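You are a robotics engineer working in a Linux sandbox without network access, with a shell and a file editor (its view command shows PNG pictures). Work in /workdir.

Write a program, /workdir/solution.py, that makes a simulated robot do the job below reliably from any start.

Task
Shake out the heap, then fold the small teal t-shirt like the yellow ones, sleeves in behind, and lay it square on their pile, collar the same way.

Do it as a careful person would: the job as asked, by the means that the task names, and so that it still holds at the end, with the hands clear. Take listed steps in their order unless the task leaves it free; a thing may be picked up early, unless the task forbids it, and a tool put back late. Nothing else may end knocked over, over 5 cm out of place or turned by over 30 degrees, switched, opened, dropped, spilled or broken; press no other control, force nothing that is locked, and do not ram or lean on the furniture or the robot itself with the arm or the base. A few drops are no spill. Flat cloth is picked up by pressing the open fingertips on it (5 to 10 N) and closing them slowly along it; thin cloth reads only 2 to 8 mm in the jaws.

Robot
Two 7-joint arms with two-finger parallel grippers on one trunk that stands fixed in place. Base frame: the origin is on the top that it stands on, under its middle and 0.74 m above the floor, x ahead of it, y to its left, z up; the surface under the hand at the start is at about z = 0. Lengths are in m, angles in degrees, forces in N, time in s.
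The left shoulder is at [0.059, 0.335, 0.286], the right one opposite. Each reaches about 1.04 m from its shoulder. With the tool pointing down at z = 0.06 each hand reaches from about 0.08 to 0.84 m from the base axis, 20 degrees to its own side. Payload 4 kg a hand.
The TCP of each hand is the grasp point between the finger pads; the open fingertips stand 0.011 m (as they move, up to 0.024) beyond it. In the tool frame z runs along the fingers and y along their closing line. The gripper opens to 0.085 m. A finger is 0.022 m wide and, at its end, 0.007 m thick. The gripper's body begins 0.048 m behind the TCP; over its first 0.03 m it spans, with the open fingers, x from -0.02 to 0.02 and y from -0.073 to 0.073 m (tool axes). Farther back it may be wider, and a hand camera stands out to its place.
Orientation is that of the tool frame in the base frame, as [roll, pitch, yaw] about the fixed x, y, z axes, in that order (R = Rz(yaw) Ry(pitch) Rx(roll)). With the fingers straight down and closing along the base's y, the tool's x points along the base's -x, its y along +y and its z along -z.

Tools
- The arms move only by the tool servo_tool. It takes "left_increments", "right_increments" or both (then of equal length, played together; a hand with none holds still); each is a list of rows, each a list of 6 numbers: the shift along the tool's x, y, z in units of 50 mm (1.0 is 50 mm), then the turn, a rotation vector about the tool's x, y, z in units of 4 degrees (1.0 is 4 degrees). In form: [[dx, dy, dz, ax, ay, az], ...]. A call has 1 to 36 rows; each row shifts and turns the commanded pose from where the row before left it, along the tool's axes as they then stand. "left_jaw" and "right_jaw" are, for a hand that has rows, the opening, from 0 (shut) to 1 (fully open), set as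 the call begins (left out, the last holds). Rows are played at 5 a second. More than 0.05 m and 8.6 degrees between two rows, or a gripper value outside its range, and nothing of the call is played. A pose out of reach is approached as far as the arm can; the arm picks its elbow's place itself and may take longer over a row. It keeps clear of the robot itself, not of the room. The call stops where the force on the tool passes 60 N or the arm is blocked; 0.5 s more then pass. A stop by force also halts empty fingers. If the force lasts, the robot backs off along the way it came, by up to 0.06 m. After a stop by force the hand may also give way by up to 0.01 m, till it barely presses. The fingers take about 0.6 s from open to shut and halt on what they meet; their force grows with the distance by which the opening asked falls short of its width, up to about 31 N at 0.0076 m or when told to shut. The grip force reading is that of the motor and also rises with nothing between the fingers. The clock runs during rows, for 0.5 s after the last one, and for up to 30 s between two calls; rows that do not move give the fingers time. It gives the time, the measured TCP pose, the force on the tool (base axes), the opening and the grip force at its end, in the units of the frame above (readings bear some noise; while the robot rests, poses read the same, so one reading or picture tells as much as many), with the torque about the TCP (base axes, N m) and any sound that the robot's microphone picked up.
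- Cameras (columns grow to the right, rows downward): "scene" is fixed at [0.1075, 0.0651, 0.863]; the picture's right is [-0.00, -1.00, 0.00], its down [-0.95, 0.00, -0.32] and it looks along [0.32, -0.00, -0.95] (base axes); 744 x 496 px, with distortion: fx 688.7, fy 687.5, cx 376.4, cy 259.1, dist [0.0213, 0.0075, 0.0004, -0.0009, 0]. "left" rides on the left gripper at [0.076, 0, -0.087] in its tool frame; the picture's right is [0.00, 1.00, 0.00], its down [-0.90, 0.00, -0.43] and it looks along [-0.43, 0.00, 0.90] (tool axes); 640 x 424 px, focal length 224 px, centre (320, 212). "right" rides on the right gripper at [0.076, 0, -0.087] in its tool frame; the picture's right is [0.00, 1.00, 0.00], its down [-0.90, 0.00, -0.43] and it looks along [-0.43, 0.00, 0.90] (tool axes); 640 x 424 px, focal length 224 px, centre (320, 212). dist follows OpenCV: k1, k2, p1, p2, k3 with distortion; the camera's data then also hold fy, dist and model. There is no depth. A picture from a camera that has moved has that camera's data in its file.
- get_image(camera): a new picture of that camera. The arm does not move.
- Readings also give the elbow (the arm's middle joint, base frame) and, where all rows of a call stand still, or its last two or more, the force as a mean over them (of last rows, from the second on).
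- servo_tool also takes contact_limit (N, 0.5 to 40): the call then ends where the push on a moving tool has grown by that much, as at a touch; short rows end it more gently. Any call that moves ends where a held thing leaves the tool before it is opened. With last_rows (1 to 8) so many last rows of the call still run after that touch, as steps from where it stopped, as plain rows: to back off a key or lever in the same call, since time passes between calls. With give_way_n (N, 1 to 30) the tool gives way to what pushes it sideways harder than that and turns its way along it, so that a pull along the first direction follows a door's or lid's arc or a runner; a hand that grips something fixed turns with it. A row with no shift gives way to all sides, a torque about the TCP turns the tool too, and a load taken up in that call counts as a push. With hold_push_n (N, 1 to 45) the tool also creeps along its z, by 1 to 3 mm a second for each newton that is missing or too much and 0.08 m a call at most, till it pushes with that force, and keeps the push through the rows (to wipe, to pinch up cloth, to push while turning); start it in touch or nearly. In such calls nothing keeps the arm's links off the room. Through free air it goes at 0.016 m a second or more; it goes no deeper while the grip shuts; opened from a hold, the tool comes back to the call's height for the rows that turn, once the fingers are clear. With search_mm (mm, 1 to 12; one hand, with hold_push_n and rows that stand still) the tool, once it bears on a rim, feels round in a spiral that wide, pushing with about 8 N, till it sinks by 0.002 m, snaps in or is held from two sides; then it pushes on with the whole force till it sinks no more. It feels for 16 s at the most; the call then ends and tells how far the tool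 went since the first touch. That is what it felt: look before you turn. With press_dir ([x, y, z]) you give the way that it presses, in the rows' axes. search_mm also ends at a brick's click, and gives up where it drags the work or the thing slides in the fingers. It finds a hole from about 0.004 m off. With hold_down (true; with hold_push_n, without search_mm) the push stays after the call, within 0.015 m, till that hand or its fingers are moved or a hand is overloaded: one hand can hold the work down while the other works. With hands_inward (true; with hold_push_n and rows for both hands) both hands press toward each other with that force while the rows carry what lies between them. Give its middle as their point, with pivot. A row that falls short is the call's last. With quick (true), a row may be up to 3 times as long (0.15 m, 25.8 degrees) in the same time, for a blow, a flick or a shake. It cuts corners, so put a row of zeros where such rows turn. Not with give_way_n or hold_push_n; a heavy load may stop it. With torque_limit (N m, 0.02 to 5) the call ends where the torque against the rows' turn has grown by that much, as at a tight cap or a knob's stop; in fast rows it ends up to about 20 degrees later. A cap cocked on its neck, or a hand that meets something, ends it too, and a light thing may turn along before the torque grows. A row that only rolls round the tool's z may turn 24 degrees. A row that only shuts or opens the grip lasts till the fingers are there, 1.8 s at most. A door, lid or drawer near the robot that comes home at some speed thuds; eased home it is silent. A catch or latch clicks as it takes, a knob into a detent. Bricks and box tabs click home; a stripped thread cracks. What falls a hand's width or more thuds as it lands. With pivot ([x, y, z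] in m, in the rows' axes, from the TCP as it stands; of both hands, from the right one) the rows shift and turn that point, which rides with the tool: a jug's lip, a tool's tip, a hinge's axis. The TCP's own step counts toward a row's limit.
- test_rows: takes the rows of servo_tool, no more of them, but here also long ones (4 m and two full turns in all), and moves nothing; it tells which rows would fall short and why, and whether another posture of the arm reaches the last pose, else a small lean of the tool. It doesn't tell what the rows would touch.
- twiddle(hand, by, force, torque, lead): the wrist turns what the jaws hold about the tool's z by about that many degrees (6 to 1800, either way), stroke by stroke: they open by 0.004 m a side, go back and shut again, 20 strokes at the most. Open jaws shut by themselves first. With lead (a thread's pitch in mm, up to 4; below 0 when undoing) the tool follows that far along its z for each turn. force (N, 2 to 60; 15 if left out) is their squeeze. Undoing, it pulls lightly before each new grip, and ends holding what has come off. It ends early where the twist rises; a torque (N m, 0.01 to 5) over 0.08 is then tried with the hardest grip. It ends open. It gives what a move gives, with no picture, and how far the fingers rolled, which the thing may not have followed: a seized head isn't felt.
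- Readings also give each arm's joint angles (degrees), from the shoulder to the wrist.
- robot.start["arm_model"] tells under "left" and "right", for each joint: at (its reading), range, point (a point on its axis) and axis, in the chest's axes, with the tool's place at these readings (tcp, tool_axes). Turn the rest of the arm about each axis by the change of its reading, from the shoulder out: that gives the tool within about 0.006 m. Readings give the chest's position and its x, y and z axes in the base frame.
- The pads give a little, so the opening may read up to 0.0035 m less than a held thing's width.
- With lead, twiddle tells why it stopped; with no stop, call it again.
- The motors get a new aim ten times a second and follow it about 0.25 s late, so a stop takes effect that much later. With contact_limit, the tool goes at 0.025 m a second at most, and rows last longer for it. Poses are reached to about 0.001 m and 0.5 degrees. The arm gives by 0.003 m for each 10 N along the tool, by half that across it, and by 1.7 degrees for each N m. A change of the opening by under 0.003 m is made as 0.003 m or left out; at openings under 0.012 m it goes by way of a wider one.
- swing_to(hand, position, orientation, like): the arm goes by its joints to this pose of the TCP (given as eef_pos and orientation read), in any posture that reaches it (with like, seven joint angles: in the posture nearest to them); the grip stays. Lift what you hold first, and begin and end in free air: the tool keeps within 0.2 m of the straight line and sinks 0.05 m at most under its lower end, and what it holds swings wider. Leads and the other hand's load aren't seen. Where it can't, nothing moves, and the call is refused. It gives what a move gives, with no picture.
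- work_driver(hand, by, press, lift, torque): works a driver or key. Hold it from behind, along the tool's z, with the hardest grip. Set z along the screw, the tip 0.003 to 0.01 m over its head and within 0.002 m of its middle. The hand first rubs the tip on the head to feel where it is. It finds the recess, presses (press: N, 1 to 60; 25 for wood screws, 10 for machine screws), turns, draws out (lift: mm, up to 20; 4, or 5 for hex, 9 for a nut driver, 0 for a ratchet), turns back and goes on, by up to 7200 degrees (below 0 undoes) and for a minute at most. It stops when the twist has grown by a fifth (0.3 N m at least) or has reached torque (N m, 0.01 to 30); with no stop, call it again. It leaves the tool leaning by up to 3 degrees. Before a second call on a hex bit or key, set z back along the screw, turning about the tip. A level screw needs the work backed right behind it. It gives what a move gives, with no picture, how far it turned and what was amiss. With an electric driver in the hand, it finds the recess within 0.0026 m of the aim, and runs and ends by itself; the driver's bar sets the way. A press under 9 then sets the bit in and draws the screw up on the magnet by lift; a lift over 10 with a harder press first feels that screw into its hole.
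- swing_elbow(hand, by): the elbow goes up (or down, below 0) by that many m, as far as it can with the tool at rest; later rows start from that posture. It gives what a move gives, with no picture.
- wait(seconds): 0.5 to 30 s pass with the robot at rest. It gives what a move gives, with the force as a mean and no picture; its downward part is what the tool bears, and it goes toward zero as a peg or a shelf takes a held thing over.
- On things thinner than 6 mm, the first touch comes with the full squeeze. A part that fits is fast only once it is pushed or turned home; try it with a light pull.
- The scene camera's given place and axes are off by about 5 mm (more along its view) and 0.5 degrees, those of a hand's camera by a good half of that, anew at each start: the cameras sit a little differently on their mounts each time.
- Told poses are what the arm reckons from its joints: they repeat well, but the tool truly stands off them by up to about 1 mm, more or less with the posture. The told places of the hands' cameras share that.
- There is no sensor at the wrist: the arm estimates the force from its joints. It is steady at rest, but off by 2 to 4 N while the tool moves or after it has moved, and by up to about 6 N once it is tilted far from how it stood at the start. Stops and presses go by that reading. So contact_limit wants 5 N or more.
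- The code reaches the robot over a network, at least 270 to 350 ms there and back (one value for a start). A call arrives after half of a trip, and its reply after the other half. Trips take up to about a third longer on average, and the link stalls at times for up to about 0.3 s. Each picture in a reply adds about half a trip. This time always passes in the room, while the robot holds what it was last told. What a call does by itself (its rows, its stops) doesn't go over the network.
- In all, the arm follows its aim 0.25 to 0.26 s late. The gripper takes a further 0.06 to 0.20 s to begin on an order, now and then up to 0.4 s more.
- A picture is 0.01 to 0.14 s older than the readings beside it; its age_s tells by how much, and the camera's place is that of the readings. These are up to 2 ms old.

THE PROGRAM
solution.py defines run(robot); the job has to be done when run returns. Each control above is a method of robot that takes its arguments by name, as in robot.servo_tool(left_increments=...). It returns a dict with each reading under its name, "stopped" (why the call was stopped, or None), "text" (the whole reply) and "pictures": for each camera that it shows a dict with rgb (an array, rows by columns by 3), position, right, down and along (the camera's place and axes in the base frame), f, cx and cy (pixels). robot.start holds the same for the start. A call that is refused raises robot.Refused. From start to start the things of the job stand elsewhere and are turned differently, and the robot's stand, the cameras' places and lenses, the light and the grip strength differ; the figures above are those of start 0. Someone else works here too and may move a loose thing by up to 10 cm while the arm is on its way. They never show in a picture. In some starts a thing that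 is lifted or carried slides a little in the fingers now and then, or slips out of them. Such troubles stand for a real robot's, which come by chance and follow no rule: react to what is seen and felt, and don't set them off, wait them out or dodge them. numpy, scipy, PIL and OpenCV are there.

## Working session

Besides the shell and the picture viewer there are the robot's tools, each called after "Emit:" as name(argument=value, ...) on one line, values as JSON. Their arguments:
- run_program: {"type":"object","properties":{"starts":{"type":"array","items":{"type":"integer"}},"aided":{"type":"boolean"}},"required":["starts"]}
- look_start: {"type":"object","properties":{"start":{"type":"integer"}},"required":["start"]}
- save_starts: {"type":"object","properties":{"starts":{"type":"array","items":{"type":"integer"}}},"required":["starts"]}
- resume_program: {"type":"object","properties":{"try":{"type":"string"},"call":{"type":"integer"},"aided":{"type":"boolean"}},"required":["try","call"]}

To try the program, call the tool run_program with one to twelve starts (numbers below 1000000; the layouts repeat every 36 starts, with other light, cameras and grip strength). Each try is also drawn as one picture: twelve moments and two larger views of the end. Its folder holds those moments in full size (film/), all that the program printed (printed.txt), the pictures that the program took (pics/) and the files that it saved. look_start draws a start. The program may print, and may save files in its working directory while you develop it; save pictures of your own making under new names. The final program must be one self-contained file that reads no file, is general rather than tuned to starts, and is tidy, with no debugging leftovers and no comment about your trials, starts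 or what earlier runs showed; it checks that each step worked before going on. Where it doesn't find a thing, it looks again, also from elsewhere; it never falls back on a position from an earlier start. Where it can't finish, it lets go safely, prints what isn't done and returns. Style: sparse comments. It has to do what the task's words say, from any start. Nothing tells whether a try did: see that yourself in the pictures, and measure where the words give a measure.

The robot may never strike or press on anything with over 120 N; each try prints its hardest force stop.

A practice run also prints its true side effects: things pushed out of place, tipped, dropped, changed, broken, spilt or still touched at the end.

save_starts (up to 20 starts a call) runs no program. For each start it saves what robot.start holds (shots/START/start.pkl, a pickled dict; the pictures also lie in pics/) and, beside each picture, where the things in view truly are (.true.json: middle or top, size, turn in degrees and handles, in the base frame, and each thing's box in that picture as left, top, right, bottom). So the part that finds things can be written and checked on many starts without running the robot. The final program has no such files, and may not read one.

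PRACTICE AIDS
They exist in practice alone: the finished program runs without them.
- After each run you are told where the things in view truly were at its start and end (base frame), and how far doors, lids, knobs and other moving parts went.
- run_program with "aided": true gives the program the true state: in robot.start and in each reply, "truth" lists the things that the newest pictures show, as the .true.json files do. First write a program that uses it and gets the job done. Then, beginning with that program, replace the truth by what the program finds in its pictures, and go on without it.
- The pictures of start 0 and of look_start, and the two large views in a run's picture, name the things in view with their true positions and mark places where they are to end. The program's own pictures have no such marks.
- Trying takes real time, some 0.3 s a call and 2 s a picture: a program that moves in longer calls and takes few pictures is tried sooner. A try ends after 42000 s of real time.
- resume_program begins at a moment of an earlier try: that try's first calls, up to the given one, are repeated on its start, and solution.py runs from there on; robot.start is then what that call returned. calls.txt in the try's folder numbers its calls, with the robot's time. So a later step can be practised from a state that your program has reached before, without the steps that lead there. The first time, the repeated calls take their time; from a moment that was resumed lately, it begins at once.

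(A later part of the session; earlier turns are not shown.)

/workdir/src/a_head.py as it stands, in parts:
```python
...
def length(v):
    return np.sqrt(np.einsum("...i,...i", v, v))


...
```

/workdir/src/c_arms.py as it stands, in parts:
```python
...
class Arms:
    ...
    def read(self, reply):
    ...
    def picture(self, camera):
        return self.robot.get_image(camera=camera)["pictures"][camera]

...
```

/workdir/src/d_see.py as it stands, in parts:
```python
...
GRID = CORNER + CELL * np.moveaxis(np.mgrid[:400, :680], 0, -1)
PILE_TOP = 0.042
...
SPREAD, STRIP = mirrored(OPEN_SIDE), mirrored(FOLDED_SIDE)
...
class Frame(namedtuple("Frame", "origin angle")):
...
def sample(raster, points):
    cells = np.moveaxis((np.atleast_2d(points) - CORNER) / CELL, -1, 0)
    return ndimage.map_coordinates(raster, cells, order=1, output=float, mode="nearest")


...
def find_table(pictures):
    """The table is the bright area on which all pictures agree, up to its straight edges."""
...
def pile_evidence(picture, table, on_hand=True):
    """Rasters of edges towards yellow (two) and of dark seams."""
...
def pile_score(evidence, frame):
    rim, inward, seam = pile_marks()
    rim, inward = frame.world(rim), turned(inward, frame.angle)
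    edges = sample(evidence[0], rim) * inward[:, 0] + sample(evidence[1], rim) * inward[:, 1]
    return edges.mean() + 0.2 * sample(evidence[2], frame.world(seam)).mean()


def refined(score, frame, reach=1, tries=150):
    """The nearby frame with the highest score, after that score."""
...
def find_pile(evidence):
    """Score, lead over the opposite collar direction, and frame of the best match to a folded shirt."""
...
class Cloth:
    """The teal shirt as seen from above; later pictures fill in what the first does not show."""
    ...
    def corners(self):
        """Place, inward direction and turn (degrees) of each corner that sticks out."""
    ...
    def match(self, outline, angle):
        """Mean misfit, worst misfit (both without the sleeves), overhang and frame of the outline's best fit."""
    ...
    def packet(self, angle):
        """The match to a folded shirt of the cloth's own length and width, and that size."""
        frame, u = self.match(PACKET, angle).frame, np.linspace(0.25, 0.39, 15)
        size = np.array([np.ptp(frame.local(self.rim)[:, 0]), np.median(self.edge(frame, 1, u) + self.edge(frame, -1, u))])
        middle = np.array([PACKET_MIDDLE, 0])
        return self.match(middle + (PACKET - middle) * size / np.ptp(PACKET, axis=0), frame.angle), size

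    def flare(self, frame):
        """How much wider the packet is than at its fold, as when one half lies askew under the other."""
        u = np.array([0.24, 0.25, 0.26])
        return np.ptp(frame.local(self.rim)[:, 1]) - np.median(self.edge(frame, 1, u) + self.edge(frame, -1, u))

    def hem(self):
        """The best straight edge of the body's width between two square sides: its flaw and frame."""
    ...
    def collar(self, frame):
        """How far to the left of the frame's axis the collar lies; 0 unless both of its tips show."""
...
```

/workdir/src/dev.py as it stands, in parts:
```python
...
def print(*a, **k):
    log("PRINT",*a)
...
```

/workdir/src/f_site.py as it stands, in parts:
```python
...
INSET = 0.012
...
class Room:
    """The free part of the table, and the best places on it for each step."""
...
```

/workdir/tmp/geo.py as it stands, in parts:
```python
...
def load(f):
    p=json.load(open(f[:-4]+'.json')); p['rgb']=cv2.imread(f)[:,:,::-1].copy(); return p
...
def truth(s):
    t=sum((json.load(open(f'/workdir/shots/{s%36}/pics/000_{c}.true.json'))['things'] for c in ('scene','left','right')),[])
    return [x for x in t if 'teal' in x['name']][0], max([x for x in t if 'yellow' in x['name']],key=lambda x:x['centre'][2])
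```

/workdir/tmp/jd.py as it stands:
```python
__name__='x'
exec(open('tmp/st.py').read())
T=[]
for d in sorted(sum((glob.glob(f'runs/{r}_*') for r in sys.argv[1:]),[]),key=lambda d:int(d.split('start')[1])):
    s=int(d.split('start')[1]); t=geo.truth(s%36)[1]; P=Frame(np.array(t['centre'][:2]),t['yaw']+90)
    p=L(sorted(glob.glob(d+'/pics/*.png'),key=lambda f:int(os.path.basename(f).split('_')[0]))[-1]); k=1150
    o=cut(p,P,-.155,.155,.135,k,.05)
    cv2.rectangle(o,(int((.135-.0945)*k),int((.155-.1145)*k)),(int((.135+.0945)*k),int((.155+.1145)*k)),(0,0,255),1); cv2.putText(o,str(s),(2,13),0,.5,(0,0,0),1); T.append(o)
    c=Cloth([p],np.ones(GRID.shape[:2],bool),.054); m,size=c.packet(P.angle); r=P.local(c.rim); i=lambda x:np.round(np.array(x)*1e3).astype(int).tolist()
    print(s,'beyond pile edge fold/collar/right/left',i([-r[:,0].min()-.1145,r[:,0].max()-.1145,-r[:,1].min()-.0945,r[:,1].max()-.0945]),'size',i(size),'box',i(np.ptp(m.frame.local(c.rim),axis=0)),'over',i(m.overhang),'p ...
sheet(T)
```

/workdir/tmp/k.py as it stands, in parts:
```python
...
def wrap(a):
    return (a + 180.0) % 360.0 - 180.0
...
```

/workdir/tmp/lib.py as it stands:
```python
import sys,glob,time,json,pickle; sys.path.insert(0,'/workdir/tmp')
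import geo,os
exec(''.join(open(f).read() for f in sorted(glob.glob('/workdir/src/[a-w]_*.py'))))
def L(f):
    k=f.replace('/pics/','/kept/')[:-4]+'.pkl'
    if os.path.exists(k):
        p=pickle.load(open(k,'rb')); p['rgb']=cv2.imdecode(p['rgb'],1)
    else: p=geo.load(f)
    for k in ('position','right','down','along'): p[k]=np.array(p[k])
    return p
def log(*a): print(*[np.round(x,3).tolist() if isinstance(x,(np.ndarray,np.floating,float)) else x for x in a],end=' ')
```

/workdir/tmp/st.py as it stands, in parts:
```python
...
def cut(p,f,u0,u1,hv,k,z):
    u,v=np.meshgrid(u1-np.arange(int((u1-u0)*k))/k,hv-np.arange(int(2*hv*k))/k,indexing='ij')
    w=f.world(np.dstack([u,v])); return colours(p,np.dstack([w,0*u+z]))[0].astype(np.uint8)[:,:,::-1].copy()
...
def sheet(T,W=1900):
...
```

View /workdir/tmp/a.jpg

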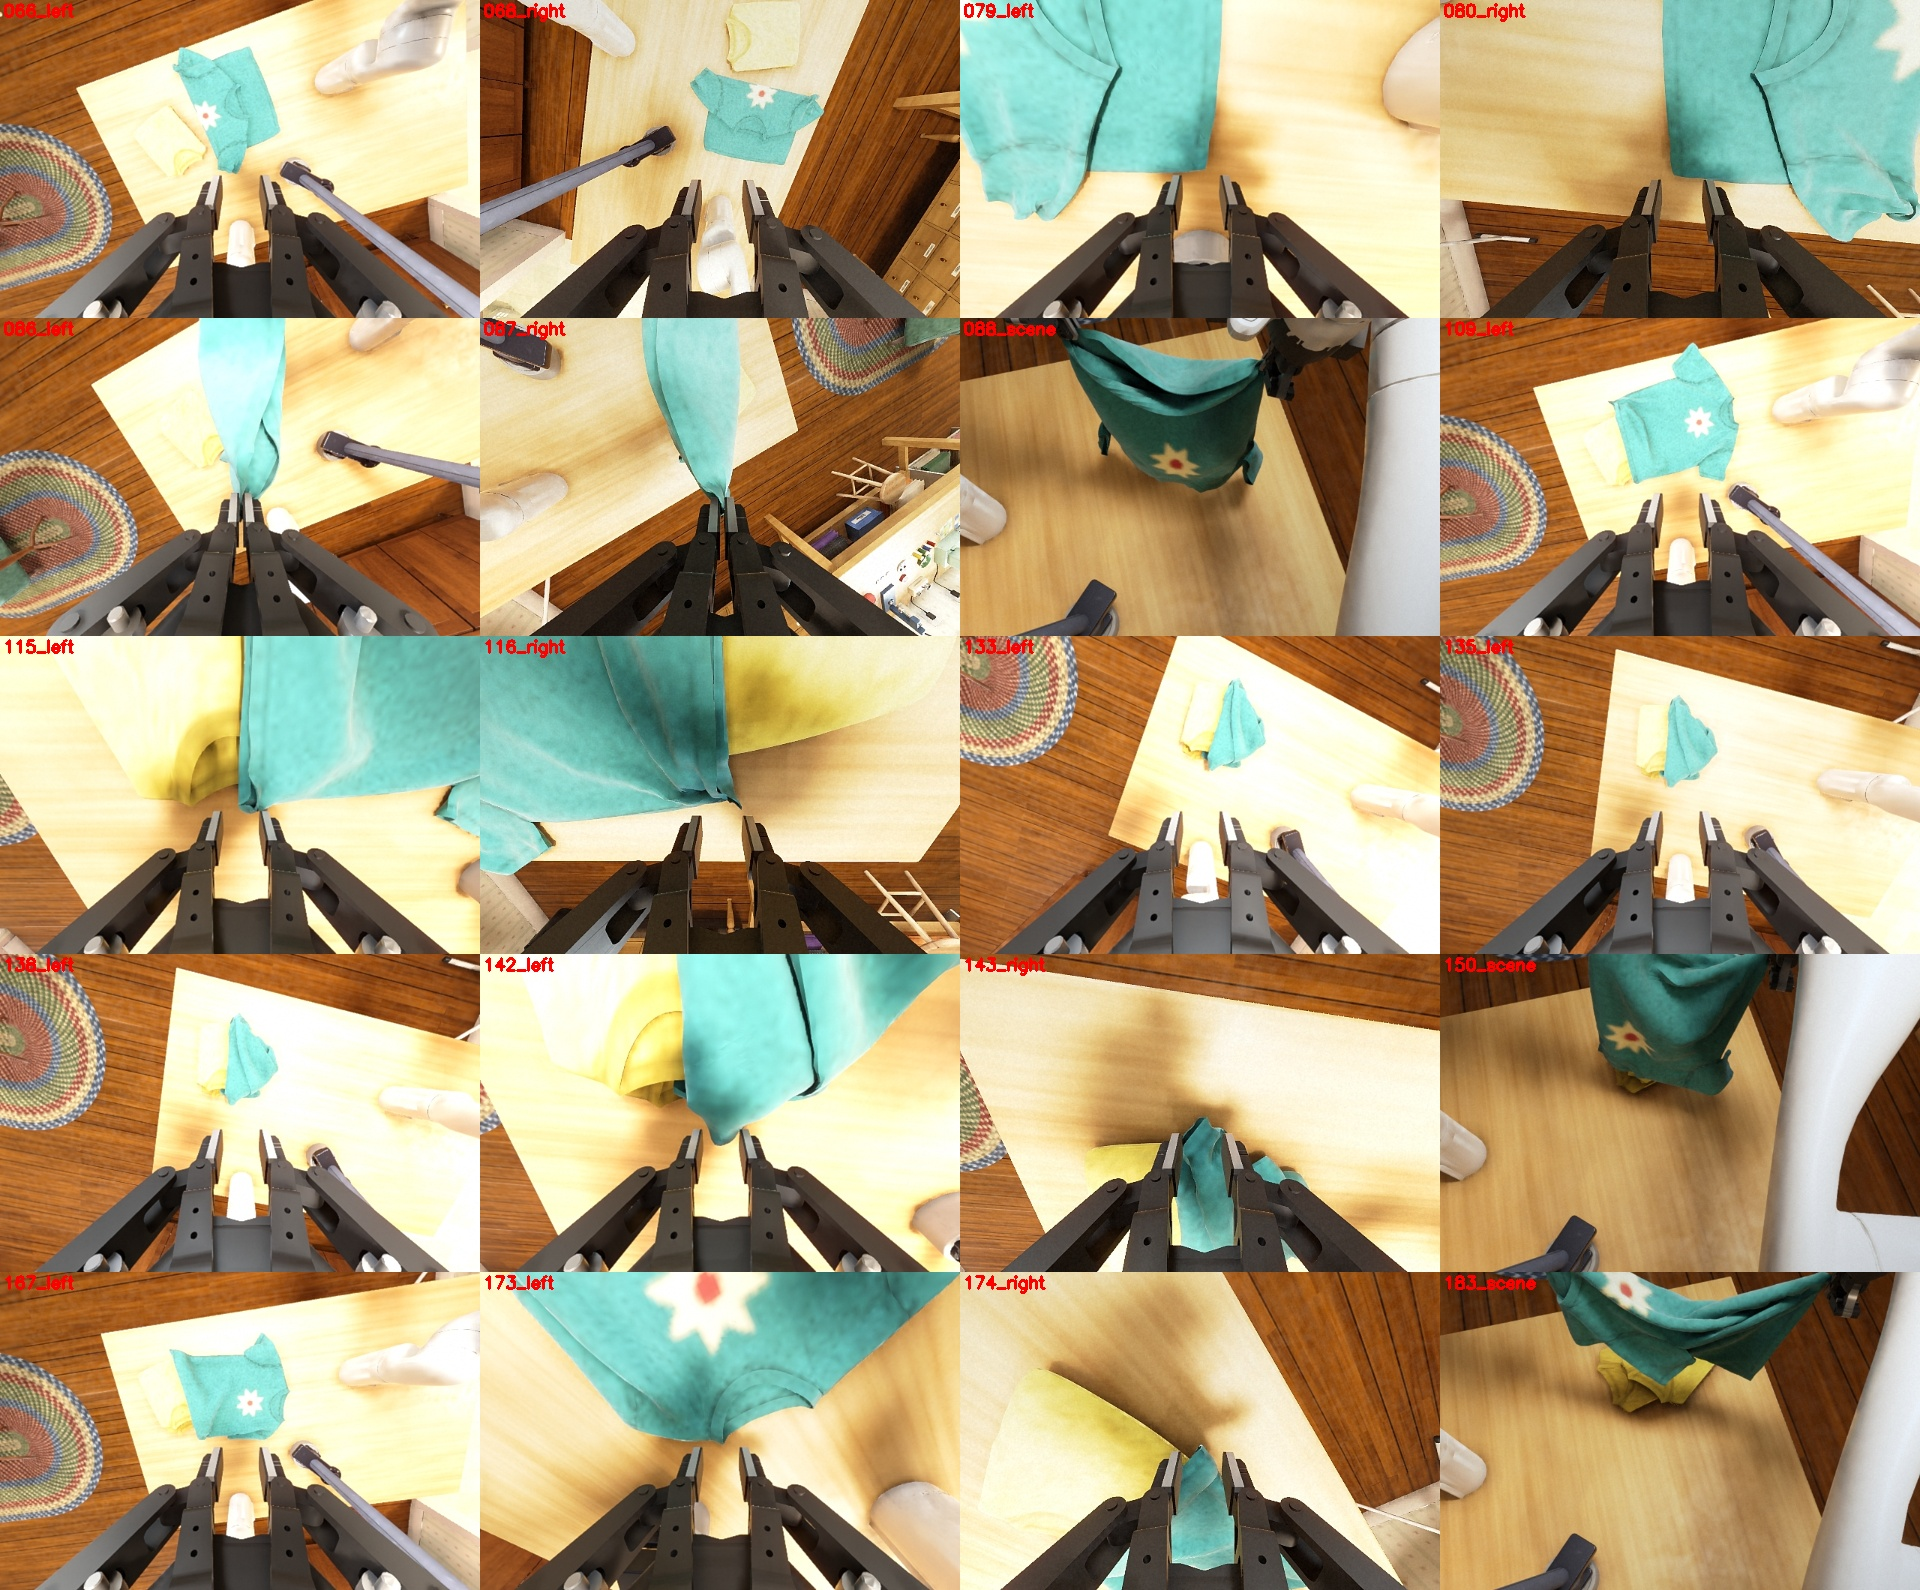

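```bash
cd /workdir && cat tmp/pm.py; cat tmp/geo.py; cat > tmp/t35.py <<'E'
exec(open('tmp/lib.py').read())
def log(*a): pass
d='runs/036_start1076/pics/'
P=lambda n:L(d+n+'.png')
table=find_table([P('002_left'),P('003_right')])
for n in ('007_left','010_right'):
    print(n,find_pile(pile_evidence(P(n),table)))
old=find_pile(pile_evidence(P('010_right'),table))[2]
fs=sorted(os.path.basename(f)[:-4] for f in glob.glob(d+'*.png'))
for i,f in enumerate(fs):
    if 'scene' in f and i>6:
        E=[pile_evidence(P(f),table,False),pile_evidence(P(fs[i-2]),table),pile_evidence(P(fs[i-1]),table)]
        ev=sum(E)
        score,lead,pile=find_pile(ev*(length(GRID-old.origin)<.3)); stays=refined(lambda f:pile_score(ev,f),old)
        print(f,'%.2f lead %.2f'%(score,lead),np.round(pile.origin,3),round(pile.angle),[round(pile_score(e,pile),2) for e in E],'stays %.2f'%stays[0],np.round(stays[1].origin,3),[round(pile_score(e,stays[1]),2) for e in E])
E
python tmp/t35.py
```

```text
__name__='x'
exec(open('tmp/st.py').read()); exec(open('tmp/t7.py').read())
def log(*a): pass
rng=np.random.default_rng(0); T=[]
for d in sorted(glob.glob(f'runs/{sys.argv[1]}_*'),key=lambda d:int(d.split('start')[1])):
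    pics={}; st=False; s=int(d.split('start')[1])
    for l in open(d+'/log.txt'):
        m=re.match(r"  look (\w+) \['(.*?)'",l)
        if m: pics[m[1]]=m[2]
        if l.startswith('pile'): P=fr(l)
        if l.startswith('stack'): st=True
        if l.startswith('watch') and st:
            st=False; j=Job.__new__(Job); j.table=room_of(s).table; ims={k:L(d+'/pics/'+v) for k,v in pics.items()}
            class A: picture=staticmethod(lambda c:ims[c])
            j.arms=A; o=[]
            for r in (0,.03,.06,.1):
                j.room=Room(j.table,Frame(P.origin+r*along(rng.uniform(0,360)),P.angle)); mv=j.pile_moved()
                o.append((int(mv),np.round(P.local(j.room.pile.origin)*1e3).astype(int).tolist(),round(j.room.pile.angle-P.angle)))
            each=[refined(lambda f: pile_score(e,f),P) for e in [pile_evidence(ims[k],j.table,k!='scene') for k in ('scene','left','right')]]
            print(s,l.strip(),o,[(round(float(a),2),np.round(P.local(f.origin)*1e3).astype(int).tolist()) for a,f in each],flush=True)
import numpy as np,cv2
def project(p,P):
    P=np.asarray(P,float); d=P-np.asarray(p['position'])
    z=d@np.asarray(p['along']); x=d@np.asarray(p['right'])/z; y=d@np.asarray(p['down'])/z
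    if p.get('dist') is not None:
        k1,k2,p1,p2,k3=p['dist']; r=x*x+y*y; g=1+k1*r+k2*r*r+k3*r**3
        x,y=x*g+2*p1*x*y+p2*(r+2*x*x),y*g+p1*(r+2*y*y)+2*p2*x*y
        x=np.where(r>1.5,1e3,x)
    u=p['f']*x+p['cx']; v=p.get('fy',p['f'])*y+p['cy']
    return np.stack([np.where(z>0.01,u,-1e4),v],-1)
def ortho(p,x0=-0.3,x1=0.9,y0=-0.8,y1=0.9,res=0.003,z=0):
    xs=np.arange(x1,x0,-res); ys=np.arange(y1,y0,-res)
    X,Y=np.meshgrid(xs,ys,indexing='ij')
    uv=project(p,np.stack([X,Y,0*X+z],-1)).astype(np.float32)
    return cv2.remap(np.ascontiguousarray(p['rgb']),uv[...,0],uv[...,1],cv2.INTER_LINEAR)
import json
def load(f):
    p=json.load(open(f[:-4]+'.json')); p['rgb']=cv2.imread(f)[:,:,::-1].copy(); return p
def grid(o,x1,y1,res,step=0.05):
    o=o[:,:,::-1].copy()
    for x in np.arange(-1,1,step):
        v=int(round((x1-x)/res))
        if 0<=v<o.shape[0]: o[v,::4]=255; cv2.putText(o,'%.2f'%x,(2,v-2),0,.4,(0,0,0),1)
        u=int(round((y1-x)/res))
        if 0<=u<o.shape[1]: o[::4,u]=255; cv2.putText(o,'%.2f'%x,(u+2,12),0,.4,(0,0,0),1)
    return o
def ground(p,uv,z=0):
    uv=np.asarray(uv,float).reshape(-1,1,2)
    K=np.array([[p['f'],0,p['cx']],[0,p.get('fy',p['f']),p['cy']],[0,0,1]],float)
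    n=cv2.undistortPoints(uv,K,np.array(p.get('dist') or [0]*5,float))[:,0]
    d=n[:,:1]*p['right']+n[:,1:]*np.array(p['down'])+p['along']
    return (p['position']+d*((z-p['position'][2])/d[:,2:]))[:,:2]
def truth(s):
    t=sum((json.load(open(f'/workdir/shots/{s%36}/pics/000_{c}.true.json'))['things'] for c in ('scene','left','right')),[])
    return [x for x in t if 'teal' in x['name']][0], max([x for x in t if 'yellow' in x['name']],key=lambda x:x['centre'][2])
007_left (np.float64(0.8499010703929302), np.float64(0.3361481424328906), Frame(origin=array([0.44633191, 0.11373648]), angle=np.float64(154.64449942608272)))
010_right (np.float64(0.9708777339129402), np.float64(0.29813526084288944), Frame(origin=array([0.45032482, 0.11605707]), angle=np.float64(514.5943160064327)))
037_scene 1.11 lead 0.36 [0.45  0.116] 155 [np.float64(0.77), np.float64(0.32), np.float64(0.02)] stays 1.11 [0.45  0.116] [np.float64(0.77), np.float64(0.31), np.float64(0.02)]
088_scene 0.81 lead 0.08 [0.572 0.188] 137 [np.float64(0.19), np.float64(0.3), np.float64(0.32)] stays 0.43 [0.451 0.116] [np.float64(0.04), np.float64(0.22), np.float64(0.17)]
150_scene 0.51 lead 0.04 [0.647 0.074] 224 [np.float64(0.0), np.float64(0.44), np.float64(0.22)] stays 0.17 [0.458 0.13 ] [np.float64(0.05), np.float64(0.0), np.float64(0.12)]
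183_scene 1.08 lead 0.26 [0.523 0.078] 172 [np.float64(0.43), np.float64(0.27), np.float64(0.37)] stays 0.50 [0.466 0.092] [np.float64(0.26), np.float64(0.1), np.float64(0.13)]
214_scene 1.04 lead 0.32 [0.526 0.079] 170 [np.float64(0.62), np.float64(-0.09), np.float64(0.52)] stays 0.92 [0.469 0.122] [np.float64(0.6), np.float64(0.04), np.float64(0.29)]
244_scene 1.31 lead 0.40 [0.523 0.078] 172 [np.float64(0.46), np.float64(0.24), np.float64(0.61)] stays 1.00 [0.468 0.123] [np.float64(0.58), np.float64(0.29), np.float64(0.13)]
276_scene 1.01 lead 0.39 [0.471 0.125] 147 [np.float64(0.58), np.float64(0.31), np.float64(0.11)] stays 0.28 [0.458 0.094] [np.float64(0.28), np.float64(-0.1), np.float64(0.1)]
308_scene 1.05 lead 0.28 [0.526 0.077] 171 [np.float64(0.6), np.float64(-0.09), np.float64(0.55)] stays 0.38 [0.46  0.095] [np.float64(0.27), np.float64(-0.03), np.float64(0.13)]
340_scene 1.17 lead 0.25 [0.524 0.079] 172 [np.float64(0.63), np.float64(0.12), np.float64(0.42)] stays 1.12 [0.471 0.126] [np.float64(0.6), np.float64(0.31), np.float64(0.21)]
371_scene 1.07 lead 0.40 [0.525 0.078] 172 [np.float64(0.64), np.float64(-0.08), np.float64(0.51)] stays 0.98 [0.472 0.123] [np.float64(0.49), np.float64(0.3), np.float64(0.18)]
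404_scene 1.02 lead 0.32 [0.526 0.078] 171 [np.float64(0.67), np.float64(-0.11), np.float64(0.46)] stays 0.83 [0.473 0.127] [np.float64(0.56), np.float64(0.1), np.float64(0.17)]
440_scene 1.16 lead 0.36 [0.524 0.079] 532 [np.float64(0.5), np.float64(0.08), np.float64(0.58)] stays 0.15 [0.458 0.104] [np.float64(0.13), np.float64(-0.06), np.float64(0.08)]
474_scene 0.93 lead 0.33 [0.472 0.124] 507 [np.float64(0.63), np.float64(0.21), np.float64(0.1)] stays 0.93 [0.472 0.124] [np.float64(0.63), np.float64(0.21), np.float64(0.1)]
504_scene 0.91 lead 0.38 [0.47  0.125] 507 [np.float64(0.66), np.float64(0.14), np.float64(0.11)] stays 0.91 [0.47  0.125] [np.float64(0.66), np.float64(0.14), np.float64(0.11)]
539_scene 0.79 lead 0.10 [0.47  0.124] 146 [np.float64(0.48), np.float64(0.25), np.float64(0.06)] stays 0.79 [0.47  0.123] [np.float64(0.48), np.float64(0.25), np.float64(0.06)]
569_scene 0.79 lead 0.23 [0.474 0.126] 147 [np.float64(0.53), np.float64(0.26), np.float64(0.0)] stays 0.25 [0.458 0.092] [np.float64(0.15), np.float64(0.09), np.float64(0.0)]
603_scene 0.69 lead 0.07 [0.655 0.072] 224 [np.float64(0.13), np.float64(0.49), np.float64(0.4)] stays 0.09 [0.454 0.086] [np.float64(0.08), np.float64(0.01), np.float64(0.0)]
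685_scene 0.80 lead 0.16 [0.576 0.117] 161 [np.float64(0.25), np.float64(0.18), np.float64(0.37)] stays 0.16 [0.465 0.104] [np.float64(0.07), np.float64(0.05), np.float64(0.05)]
718_scene 1.67 lead 0.57 [0.444 0.197] 159 [np.float64(0.6), np.float64(0.78), np.float64(0.29)] stays -0.08 [0.452 0.114] [np.float64(-0.07), np.float64(-0.03), np.float64(0.01)]
815_scene 1.68 lead 0.43 [0.58  0.116] 523 [np.float64(0.93), np.float64(0.21), np.float64(0.54)] stays 0.37 [0.445 0.116] [np.float64(0.34), np.float64(0.03), np.float64(-0.0)]
```

```bash
cd /workdir && nproc && for r in $(ls runs | cut -d_ -f1 | sort -u); do echo -n "$r:$(ls runs/${r}_*/pics/*scene.png 2>/dev/null | wc -l) "; done; echo; cat > tmp/t36.py <<'E'
exec(open('tmp/lib.py').read())
from multiprocessing import Pool
cv2.setNumThreads(1)
def log(*a): pass
def one(d):
    s=int(d.split('start')[1]); P=lambda n:L(d+'/pics/'+n+'.png')
    fs=sorted((os.path.basename(f)[:-4] for f in glob.glob(d+'/pics/*.png')),key=lambda f:int(f.split('_')[0]))
    if len(fs)<25: return []
    t=geo.truth(s)[1]; true=Frame(np.array(t['centre'][:2]),t['yaw']+90)
    table=find_table([P(fs[3]),P(fs[4])]); out=[]
    for i,f in enumerate(fs):
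        if 'scene' in f and i>6 and 'left' in fs[i-2] and 'right' in fs[i-1]:
            if s==1076 and int(f[:3])>100: break
            out.append((d,[f,fs[i-2],fs[i-1]],tuple(true)))
    return [(np.packbits(table),out)]
ds=[d for d in sorted(glob.glob('runs/*')) if int(d[5:8])>=18]
R=sum(Pool(4).map(one,ds),[]); pickle.dump(R,open('tmp/triples.pkl','wb')); print(len(R),sum(len(x[1]) for x in R))
E
time python tmp/t36.py
```

```text
2
004:0 005:0 006:0 007:0 008:0 009:0 010:0 011:0 012:0 013:0 014:0 015:0 016:0 017:0 018:0 019:0 020:0 021:81 022:73 023:70 024:101 027:62 028:92 029:81 030:24 031:80 032:0 033:100 034:3 035:8 036:97 
120 579
real	0m4.472s
user	0m6.657s
sys	0m1.465s
```

```bash
cd /workdir && cat > tmp/t37.py <<'E'
exec(open('tmp/lib.py').read())
from multiprocessing import Pool
cv2.setNumThreads(1)
def log(*a): pass
def backed(picture, table):
    eye=np.array(picture["position"]); z=PILE_TOP-.004
    return table & (sample(table.astype(float), eye[:2]+(GRID-eye[:2])*eye[2]/(eye[2]-z))>.5)
def one(x):
    table=np.unpackbits(x[0]).reshape(GRID.shape[:2])>0; out=[]
    for d,ns,true in x[1]:
        true=Frame(*true); ps=[L(d+'/pics/'+n+'.png') for n in ns]; row=[d,ns[0]]
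        for mode in (0,1):
            E=[pile_evidence(p,backed(p,table) if mode else table,i>0) for i,p in enumerate(ps)]; ev=sum(E)
            stays=refined(lambda f:pile_score(ev,f),true)
            score,lead,pile=find_pile(ev*(length(GRID-true.origin)<.3))
            row.append((stays[0],score,lead,length(pile.origin-true.origin),wrap(pile.angle-true.angle),max(pile_score(e,pile) for e in E)))
        out.append(row)
    return out
R=pickle.load(open('tmp/triples.pkl','rb'))
O=sum(Pool(2).map(one,R),[]); pickle.dump(O,open('tmp/O37.pkl','wb'))
for mode in (0,1):
    A=np.array([o[2+mode] for o in O]); far=A[:,3]>.022
    print('true pct',np.percentile(A[:,0],[1,5,10,25,50,75]).round(2),'far',far.sum())
    for i in np.argsort(-A[:,1]*far)[:22]: print(O[i][0][5:],O[i][1],A[i].round(2).tolist())
E
time python tmp/t37.py
```

```text
true pct [0.04 0.33 0.5  0.98 1.29 1.65] far 55
029_start1081 176_scene [0.72, 0.95, 0.1, 0.17, 85.56, 0.38]
029_start1081 070_scene [1.01, 0.88, 0.05, 0.16, 3.07, 0.33]
036_start1076 088_scene [0.43, 0.81, 0.08, 0.14, -17.14, 0.32]
031_start34 028_scene [0.79, 0.8, 0.14, 0.02, 3.11, 0.79]
036_start1049 031_scene [0.67, 0.71, 0.03, 0.2, -102.61, 0.39]
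031_start2054 076_scene [0.54, 0.7, 0.04, 0.17, 179.19, 0.39]
024_start1036 268_scene [0.74, 0.7, 0.03, 0.05, -92.15, 0.62]
031_start2018 076_scene [0.58, 0.7, 0.05, 0.18, 88.45, 0.27]
031_start34 229_scene [0.84, 0.69, 0.09, 0.16, -84.48, 0.51]
031_start2018 028_scene [0.85, 0.67, 0.03, 0.03, 178.83, 0.42]
028_start1060 082_scene [0.63, 0.66, 0.02, 0.02, -179.93, 0.35]
029_start1099 030_scene [0.33, 0.63, 0.04, 0.2, 111.02, 0.25]
033_start1062 032_scene [0.46, 0.62, 0.08, 0.19, -90.11, 0.28]
028_start1063 034_scene [0.23, 0.61, 0.01, 0.2, -60.1, 0.27]
033_start1059 990_scene [0.78, 0.61, 0.12, 0.07, 165.66, 0.3]
033_start1050 075_scene [0.43, 0.61, 0.06, 0.09, -10.27, 0.61]
031_start14 073_scene [0.24, 0.59, 0.18, 0.18, -5.87, 0.36]
031_start34 112_scene [0.63, 0.59, 0.05, 0.17, 5.57, 0.25]
036_start1058 069_scene [0.3, 0.58, 0.11, 0.04, -86.54, 0.58]
022_start127 034_scene [0.5, 0.58, 0.04, 0.2, -60.45, 0.25]
022_start135 070_scene [0.46, 0.56, 0.02, 0.03, -177.5, 0.56]
028_start1069 356_scene [0.62, 0.56, 0.01, 0.19, 100.58, 0.25]
true pct [0.04 0.33 0.5  0.98 1.29 1.65] far 41
029_start1081 176_scene [0.72, 0.95, 0.1, 0.17, 85.56, 0.38]
029_start1081 070_scene [1.01, 0.88, 0.05, 0.16, 3.07, 0.33]
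031_start34 028_scene [0.79, 0.8, 0.14, 0.02, 3.11, 0.79]
024_start1036 268_scene [0.74, 0.7, 0.03, 0.05, -92.15, 0.62]
031_start2018 028_scene [0.85, 0.67, 0.03, 0.03, 178.83, 0.42]
028_start1060 082_scene [0.63, 0.66, 0.02, 0.02, -179.93, 0.35]
036_start1049 031_scene [0.67, 0.65, 0.1, 0.02, -92.61, 0.44]
033_start1059 990_scene [0.78, 0.61, 0.12, 0.07, 165.66, 0.3]
033_start1050 075_scene [0.43, 0.61, 0.06, 0.09, -10.27, 0.61]
031_start34 112_scene [0.63, 0.59, 0.05, 0.17, 5.57, 0.25]
022_start135 070_scene [0.46, 0.56, 0.02, 0.03, -177.5, 0.56]
028_start1069 078_scene [0.43, 0.55, 0.07, 0.28, 13.07, 0.27]
033_start1050 025_scene [0.43, 0.54, 0.08, 0.13, 159.38, 0.54]
027_start1022 028_scene [-0.06, 0.51, 0.03, 0.19, 158.59, 0.57]
021_start100 073_scene [0.57, 0.51, 0.09, 0.12, 173.3, 0.37]
031_start14 028_scene [0.13, 0.5, 0.02, 0.16, -14.78, 0.33]
033_start1050 104_scene [0.4, 0.49, 0.03, 0.08, 156.85, 0.49]
036_start1058 025_scene [0.39, 0.48, 0.08, 0.17, 6.52, 0.4]
029_start1084 039_scene [0.3, 0.46, 0.04, 0.14, 48.14, 0.46]
031_start14 073_scene [0.24, 0.43, 0.0, 0.16, -7.31, 0.37]
027_start1022 073_scene [0.07, 0.42, 0.01, 0.25, -130.84, 0.4]
022_start113 031_scene [0.29, 0.39, 0.0, 0.15, -26.4, 0.34]
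real	4m46.844s
user	8m59.215s
sys	0m11.727s
```

```bash
cd /workdir && cat tmp/un3.py; python tmp/un3.py 1000 036:1049 036:1055 036:1064
```

```text
__name__='x'
exec(open('tmp/st.py').read())
# un3.py k run:start ... : all stages of the last attempt
T=[]; k=float(sys.argv[1]); ALL=np.ones(GRID.shape[:2],bool)
for a in sys.argv[2:]:
    r,s=a.split(':')
    d=f'runs/{r}_start{s}'; t=geo.truth(int(s)%36)[1]; P=Frame(np.array(t['centre'][:2]),t['yaw']+90)
    fs=sorted(glob.glob(d+'/pics/*.png'),key=lambda f:int(os.path.basename(f).split('_')[0])); N=[int(os.path.basename(f).split('_')[0]) for f in fs]
    single=[f for f,n in zip(fs,N) if n>4 and n-1 not in N and n+1 not in N and 'scene' not in f]
    for j in range(len(single)-5,0,-1):
        c=Cloth([L(single[j])],ALL)
        if c.found and c.area>.118:
            m=c.match(SPREAD,c.hem()[1].angle); F=m.frame; break
    last=9
    for f in single[j:-2]:
        p=L(f); c=Cloth([p],ALL)
        if last-c.area<.01 or last<.05: continue
        last=c.area
        hv=.23 if c.area>.09 else .125; u0=-.03 if c.area>.055 else .18
        o=cut(p,F,u0,.47,hv,k,.005)
        for v in (-.09,0,.09): o[::4,int((hv-v)*k)]=(0,0,255)
        cv2.putText(o,f'{s}:{os.path.basename(f)[:3]}',(2,13),0,.45,(0,0,0),1); T.append(o)
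    o=cut(L(single[-1]),P,-.155,.155,.135,k,.05); cv2.rectangle(o,(int((.135-.0945)*k),int((.155-.1145)*k)),(int((.135+.0945)*k),int((.155+.1145)*k)),(0,0,255),1); T.append(o)
sheet(T)
```

View /workdir/tmp/a.jpg

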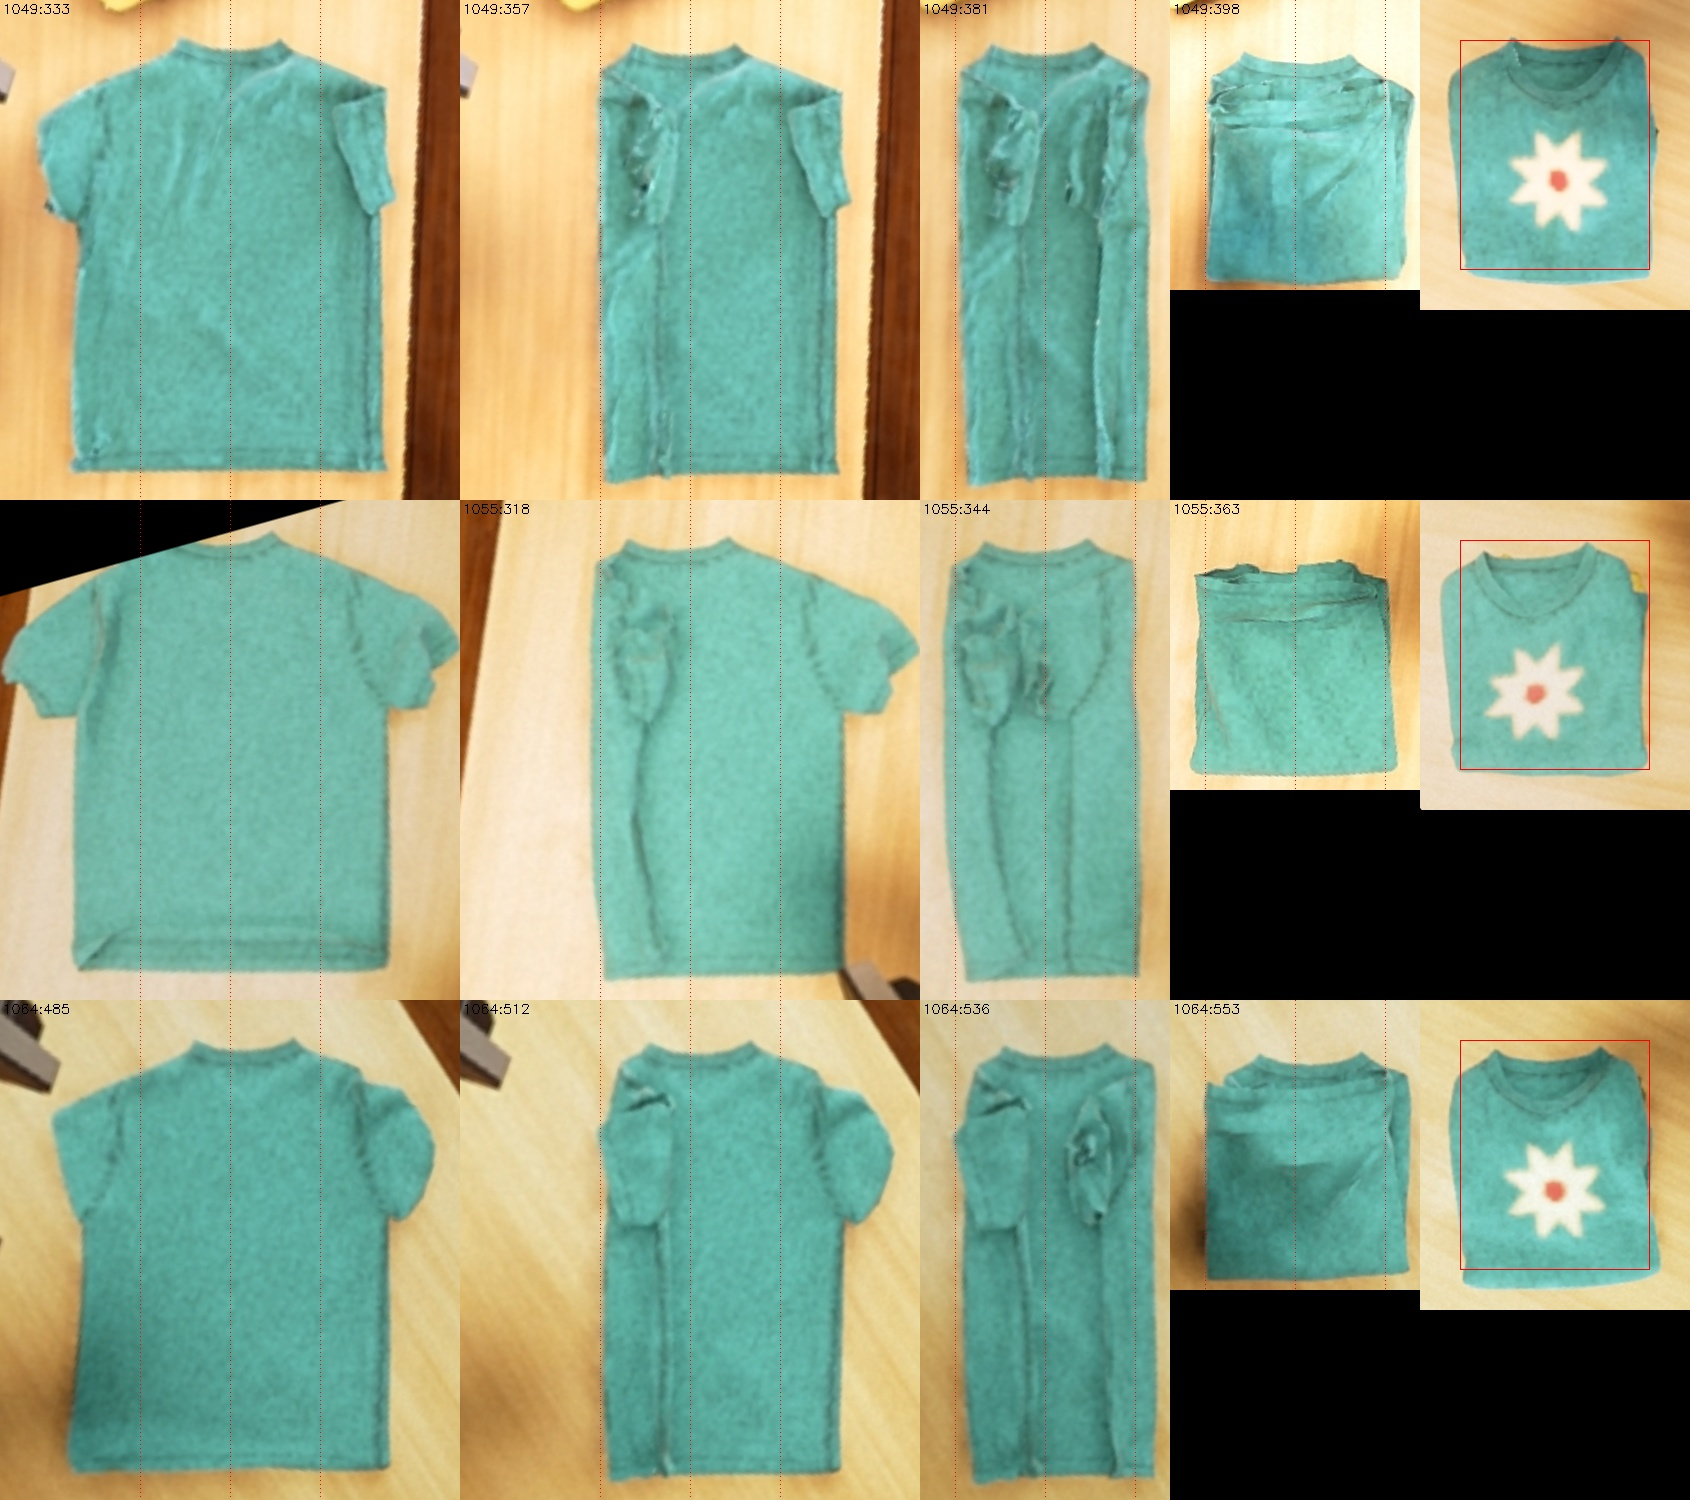

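```bash
cd /workdir && cat > tmp/un4.py <<'E'
__name__='x'
exec(open('tmp/st.py').read())
# all rejected attempts: strip, packet, result
T=[]; k=float(sys.argv[1]); ALL=np.ones(GRID.shape[:2],bool)
for a in sys.argv[2:]:
    r,s=a.split(':')
    d=f'runs/{r}_start{s}'; t=geo.truth(int(s)%36)[1]; P=Frame(np.array(t['centre'][:2]),t['yaw']+90)
    fs=sorted(glob.glob(d+'/pics/*.png'),key=lambda f:int(os.path.basename(f).split('_')[0])); N=[int(os.path.basename(f).split('_')[0]) for f in fs]
    single=[f for f,n in zip(fs,N) if n>4 and n-1 not in N and n+1 not in N and 'scene' not in f]
    C=[Cloth([L(f)],ALL) for f in single]
    on=[c.found and length(c.middle-P.origin)<.05 for c in C]
    for e in [i for i in range(1,len(C)-1) if on[i] and not on[i-1]]:
        for j in range(e-4,0,-1):
            c=C[j]
            if c.found and c.area>.118: F=c.match(SPREAD,c.hem()[1].angle).frame; break
        last=9
        for f,c in zip(single[j:e-1],C[j:]):
            if last-c.area<.01 or last<.05: continue
            last=c.area
            if .09<c.area<.118: continue
            hv=.23 if c.area>.09 else .125; u0=-.03 if c.area>.055 else .18
            o=cut(L(f),F,u0,.47,hv,k,.005)
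            for v in (-.09,0,.09): o[::4,int((hv-v)*k)]=(0,0,255)
            cv2.putText(o,f'{s}:{os.path.basename(f)[:3]}',(2,13),0,.45,(0,0,0),1); T.append(o)
        o=cut(L(single[e]),P,-.155,.155,.135,k,.05); cv2.rectangle(o,(int((.135-.0945)*k),int((.155-.1145)*k)),(int((.135+.0945)*k),int((.155+.1145)*k)),(0,0,255),1); T.append(o)
        c=Cloth([L(single[e])],ALL,PILE_TOP+.012); m=c.packet(P.angle)[0]; print(s,single[e][-14:],'flare %.3f collar %.3f over %.3f'%(c.flare(m.frame),c.collar(m.frame),m.overhang))
sheet(T,2000)
E
python tmp/un4.py 800 036:1049 036:1055 036:1064; cp tmp/a.jpg tmp/b.jpg; python tmp/jd.py 036 >/dev/null
```

```text
1049 s/206_left.png flare 0.024 collar -0.005 over 0.009
1055 s/203_left.png flare 0.027 collar -0.006 over 0.008
1064 s/193_left.png flare 0.010 collar -0.018 over 0.007
1064 s/380_left.png flare 0.019 collar -0.018 over 0.010
```

View /workdir/tmp/b.jpg

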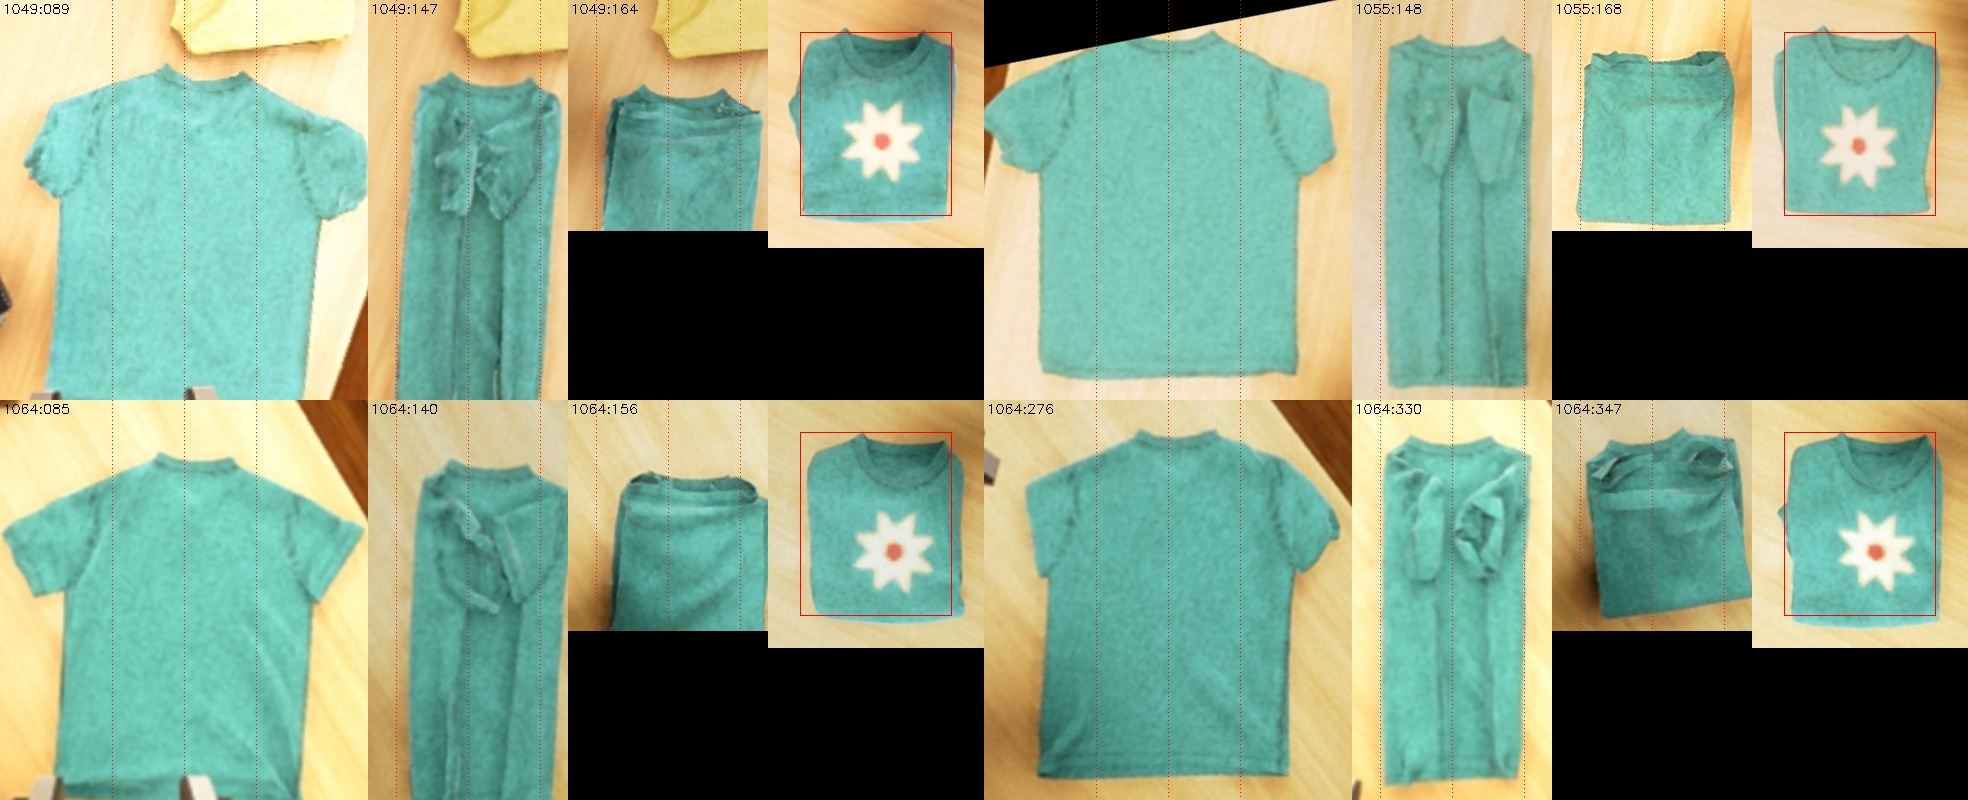

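View /workdir/tmp/a.jpg

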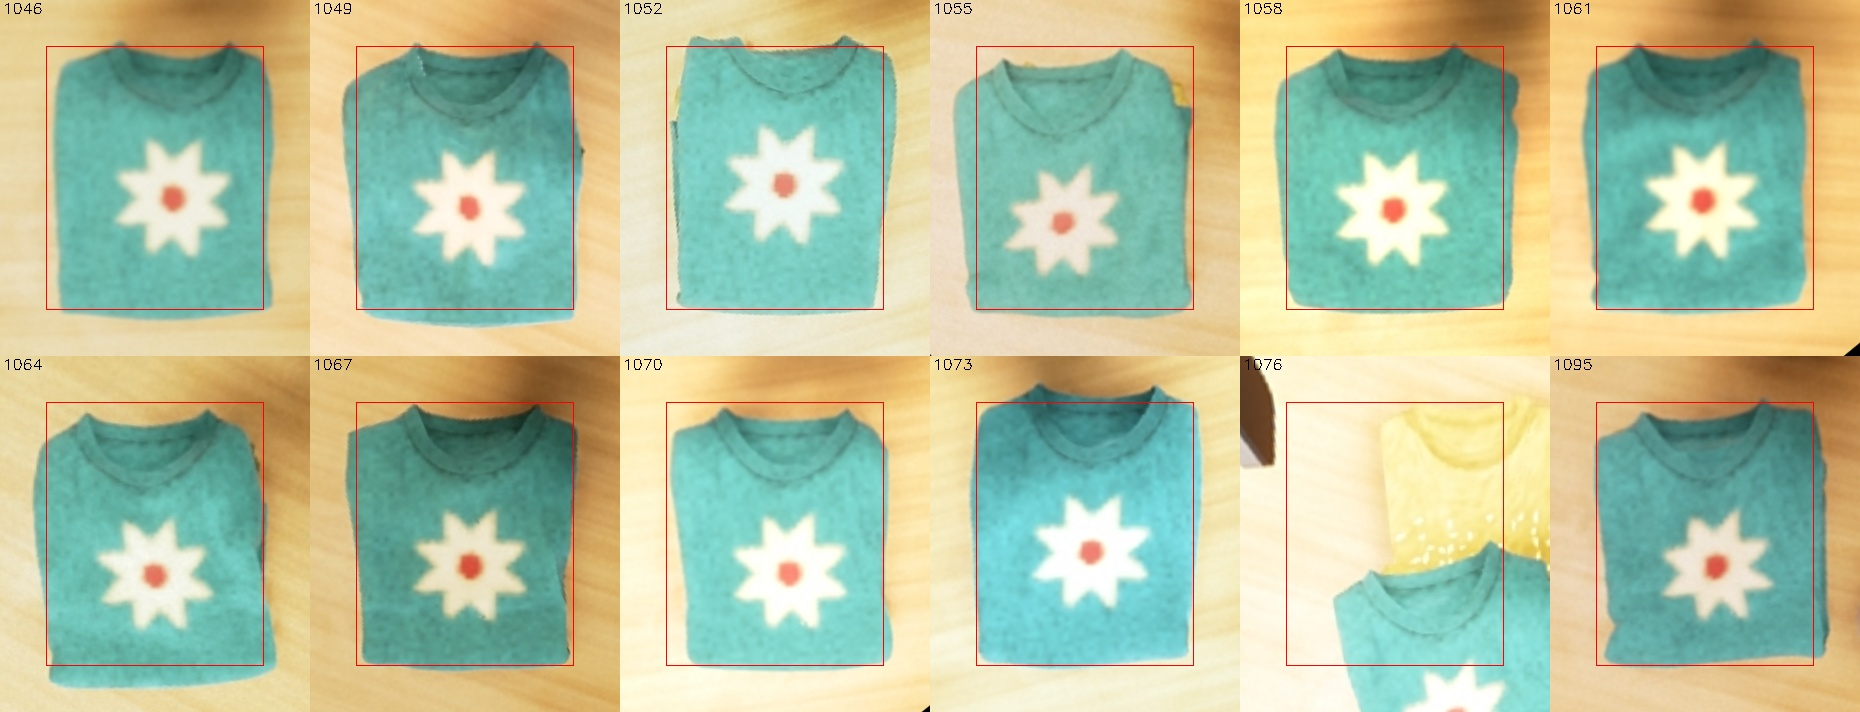

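```bash
cd /workdir && cat > tmp/t38.py <<'E'
__name__='x'
exec(open('tmp/st.py').read())
def log(*a): pass
d='runs/036_start1076'
fs=sorted(glob.glob(d+'/pics/*.png')); N=[int(os.path.basename(f).split('_')[0]) for f in fs]
table=find_table([L(fs[3]),L(fs[4])])
single=[(f,n) for f,n in zip(fs,N) if n>160 and n-1 not in N and n+1 not in N and 'scene' not in f and n+2 not in N and n<790]
room=Room(table,Frame(np.array([.524,.078]),172))
T=[]; k=480
px=lambda p:(int((.5-p[1])*k),int((.72-p[0])*k))
for f,n in single:
    p=L(f); o=cut(p,Frame(np.zeros(2),0),0,.72,.5,k,.005); c=Cloth([p],table)
    for q in c.corners():
        g=q.place+q.inward*INSET; cv2.circle(o,px(g),4,(255,0,0) if sample(room.for_fingers,g)[0]>-.012 else (0,0,255),-1)
    cv2.putText(o,'%d flaw %.2f area %.3f'%(n,c.hem()[0],c.area),(2,14),0,.5,(0,0,255),2); T.append(o)
sheet(T,1930)
E
python tmp/t38.py
```

```text
(no output)
```

View /workdir/tmp/a.jpg

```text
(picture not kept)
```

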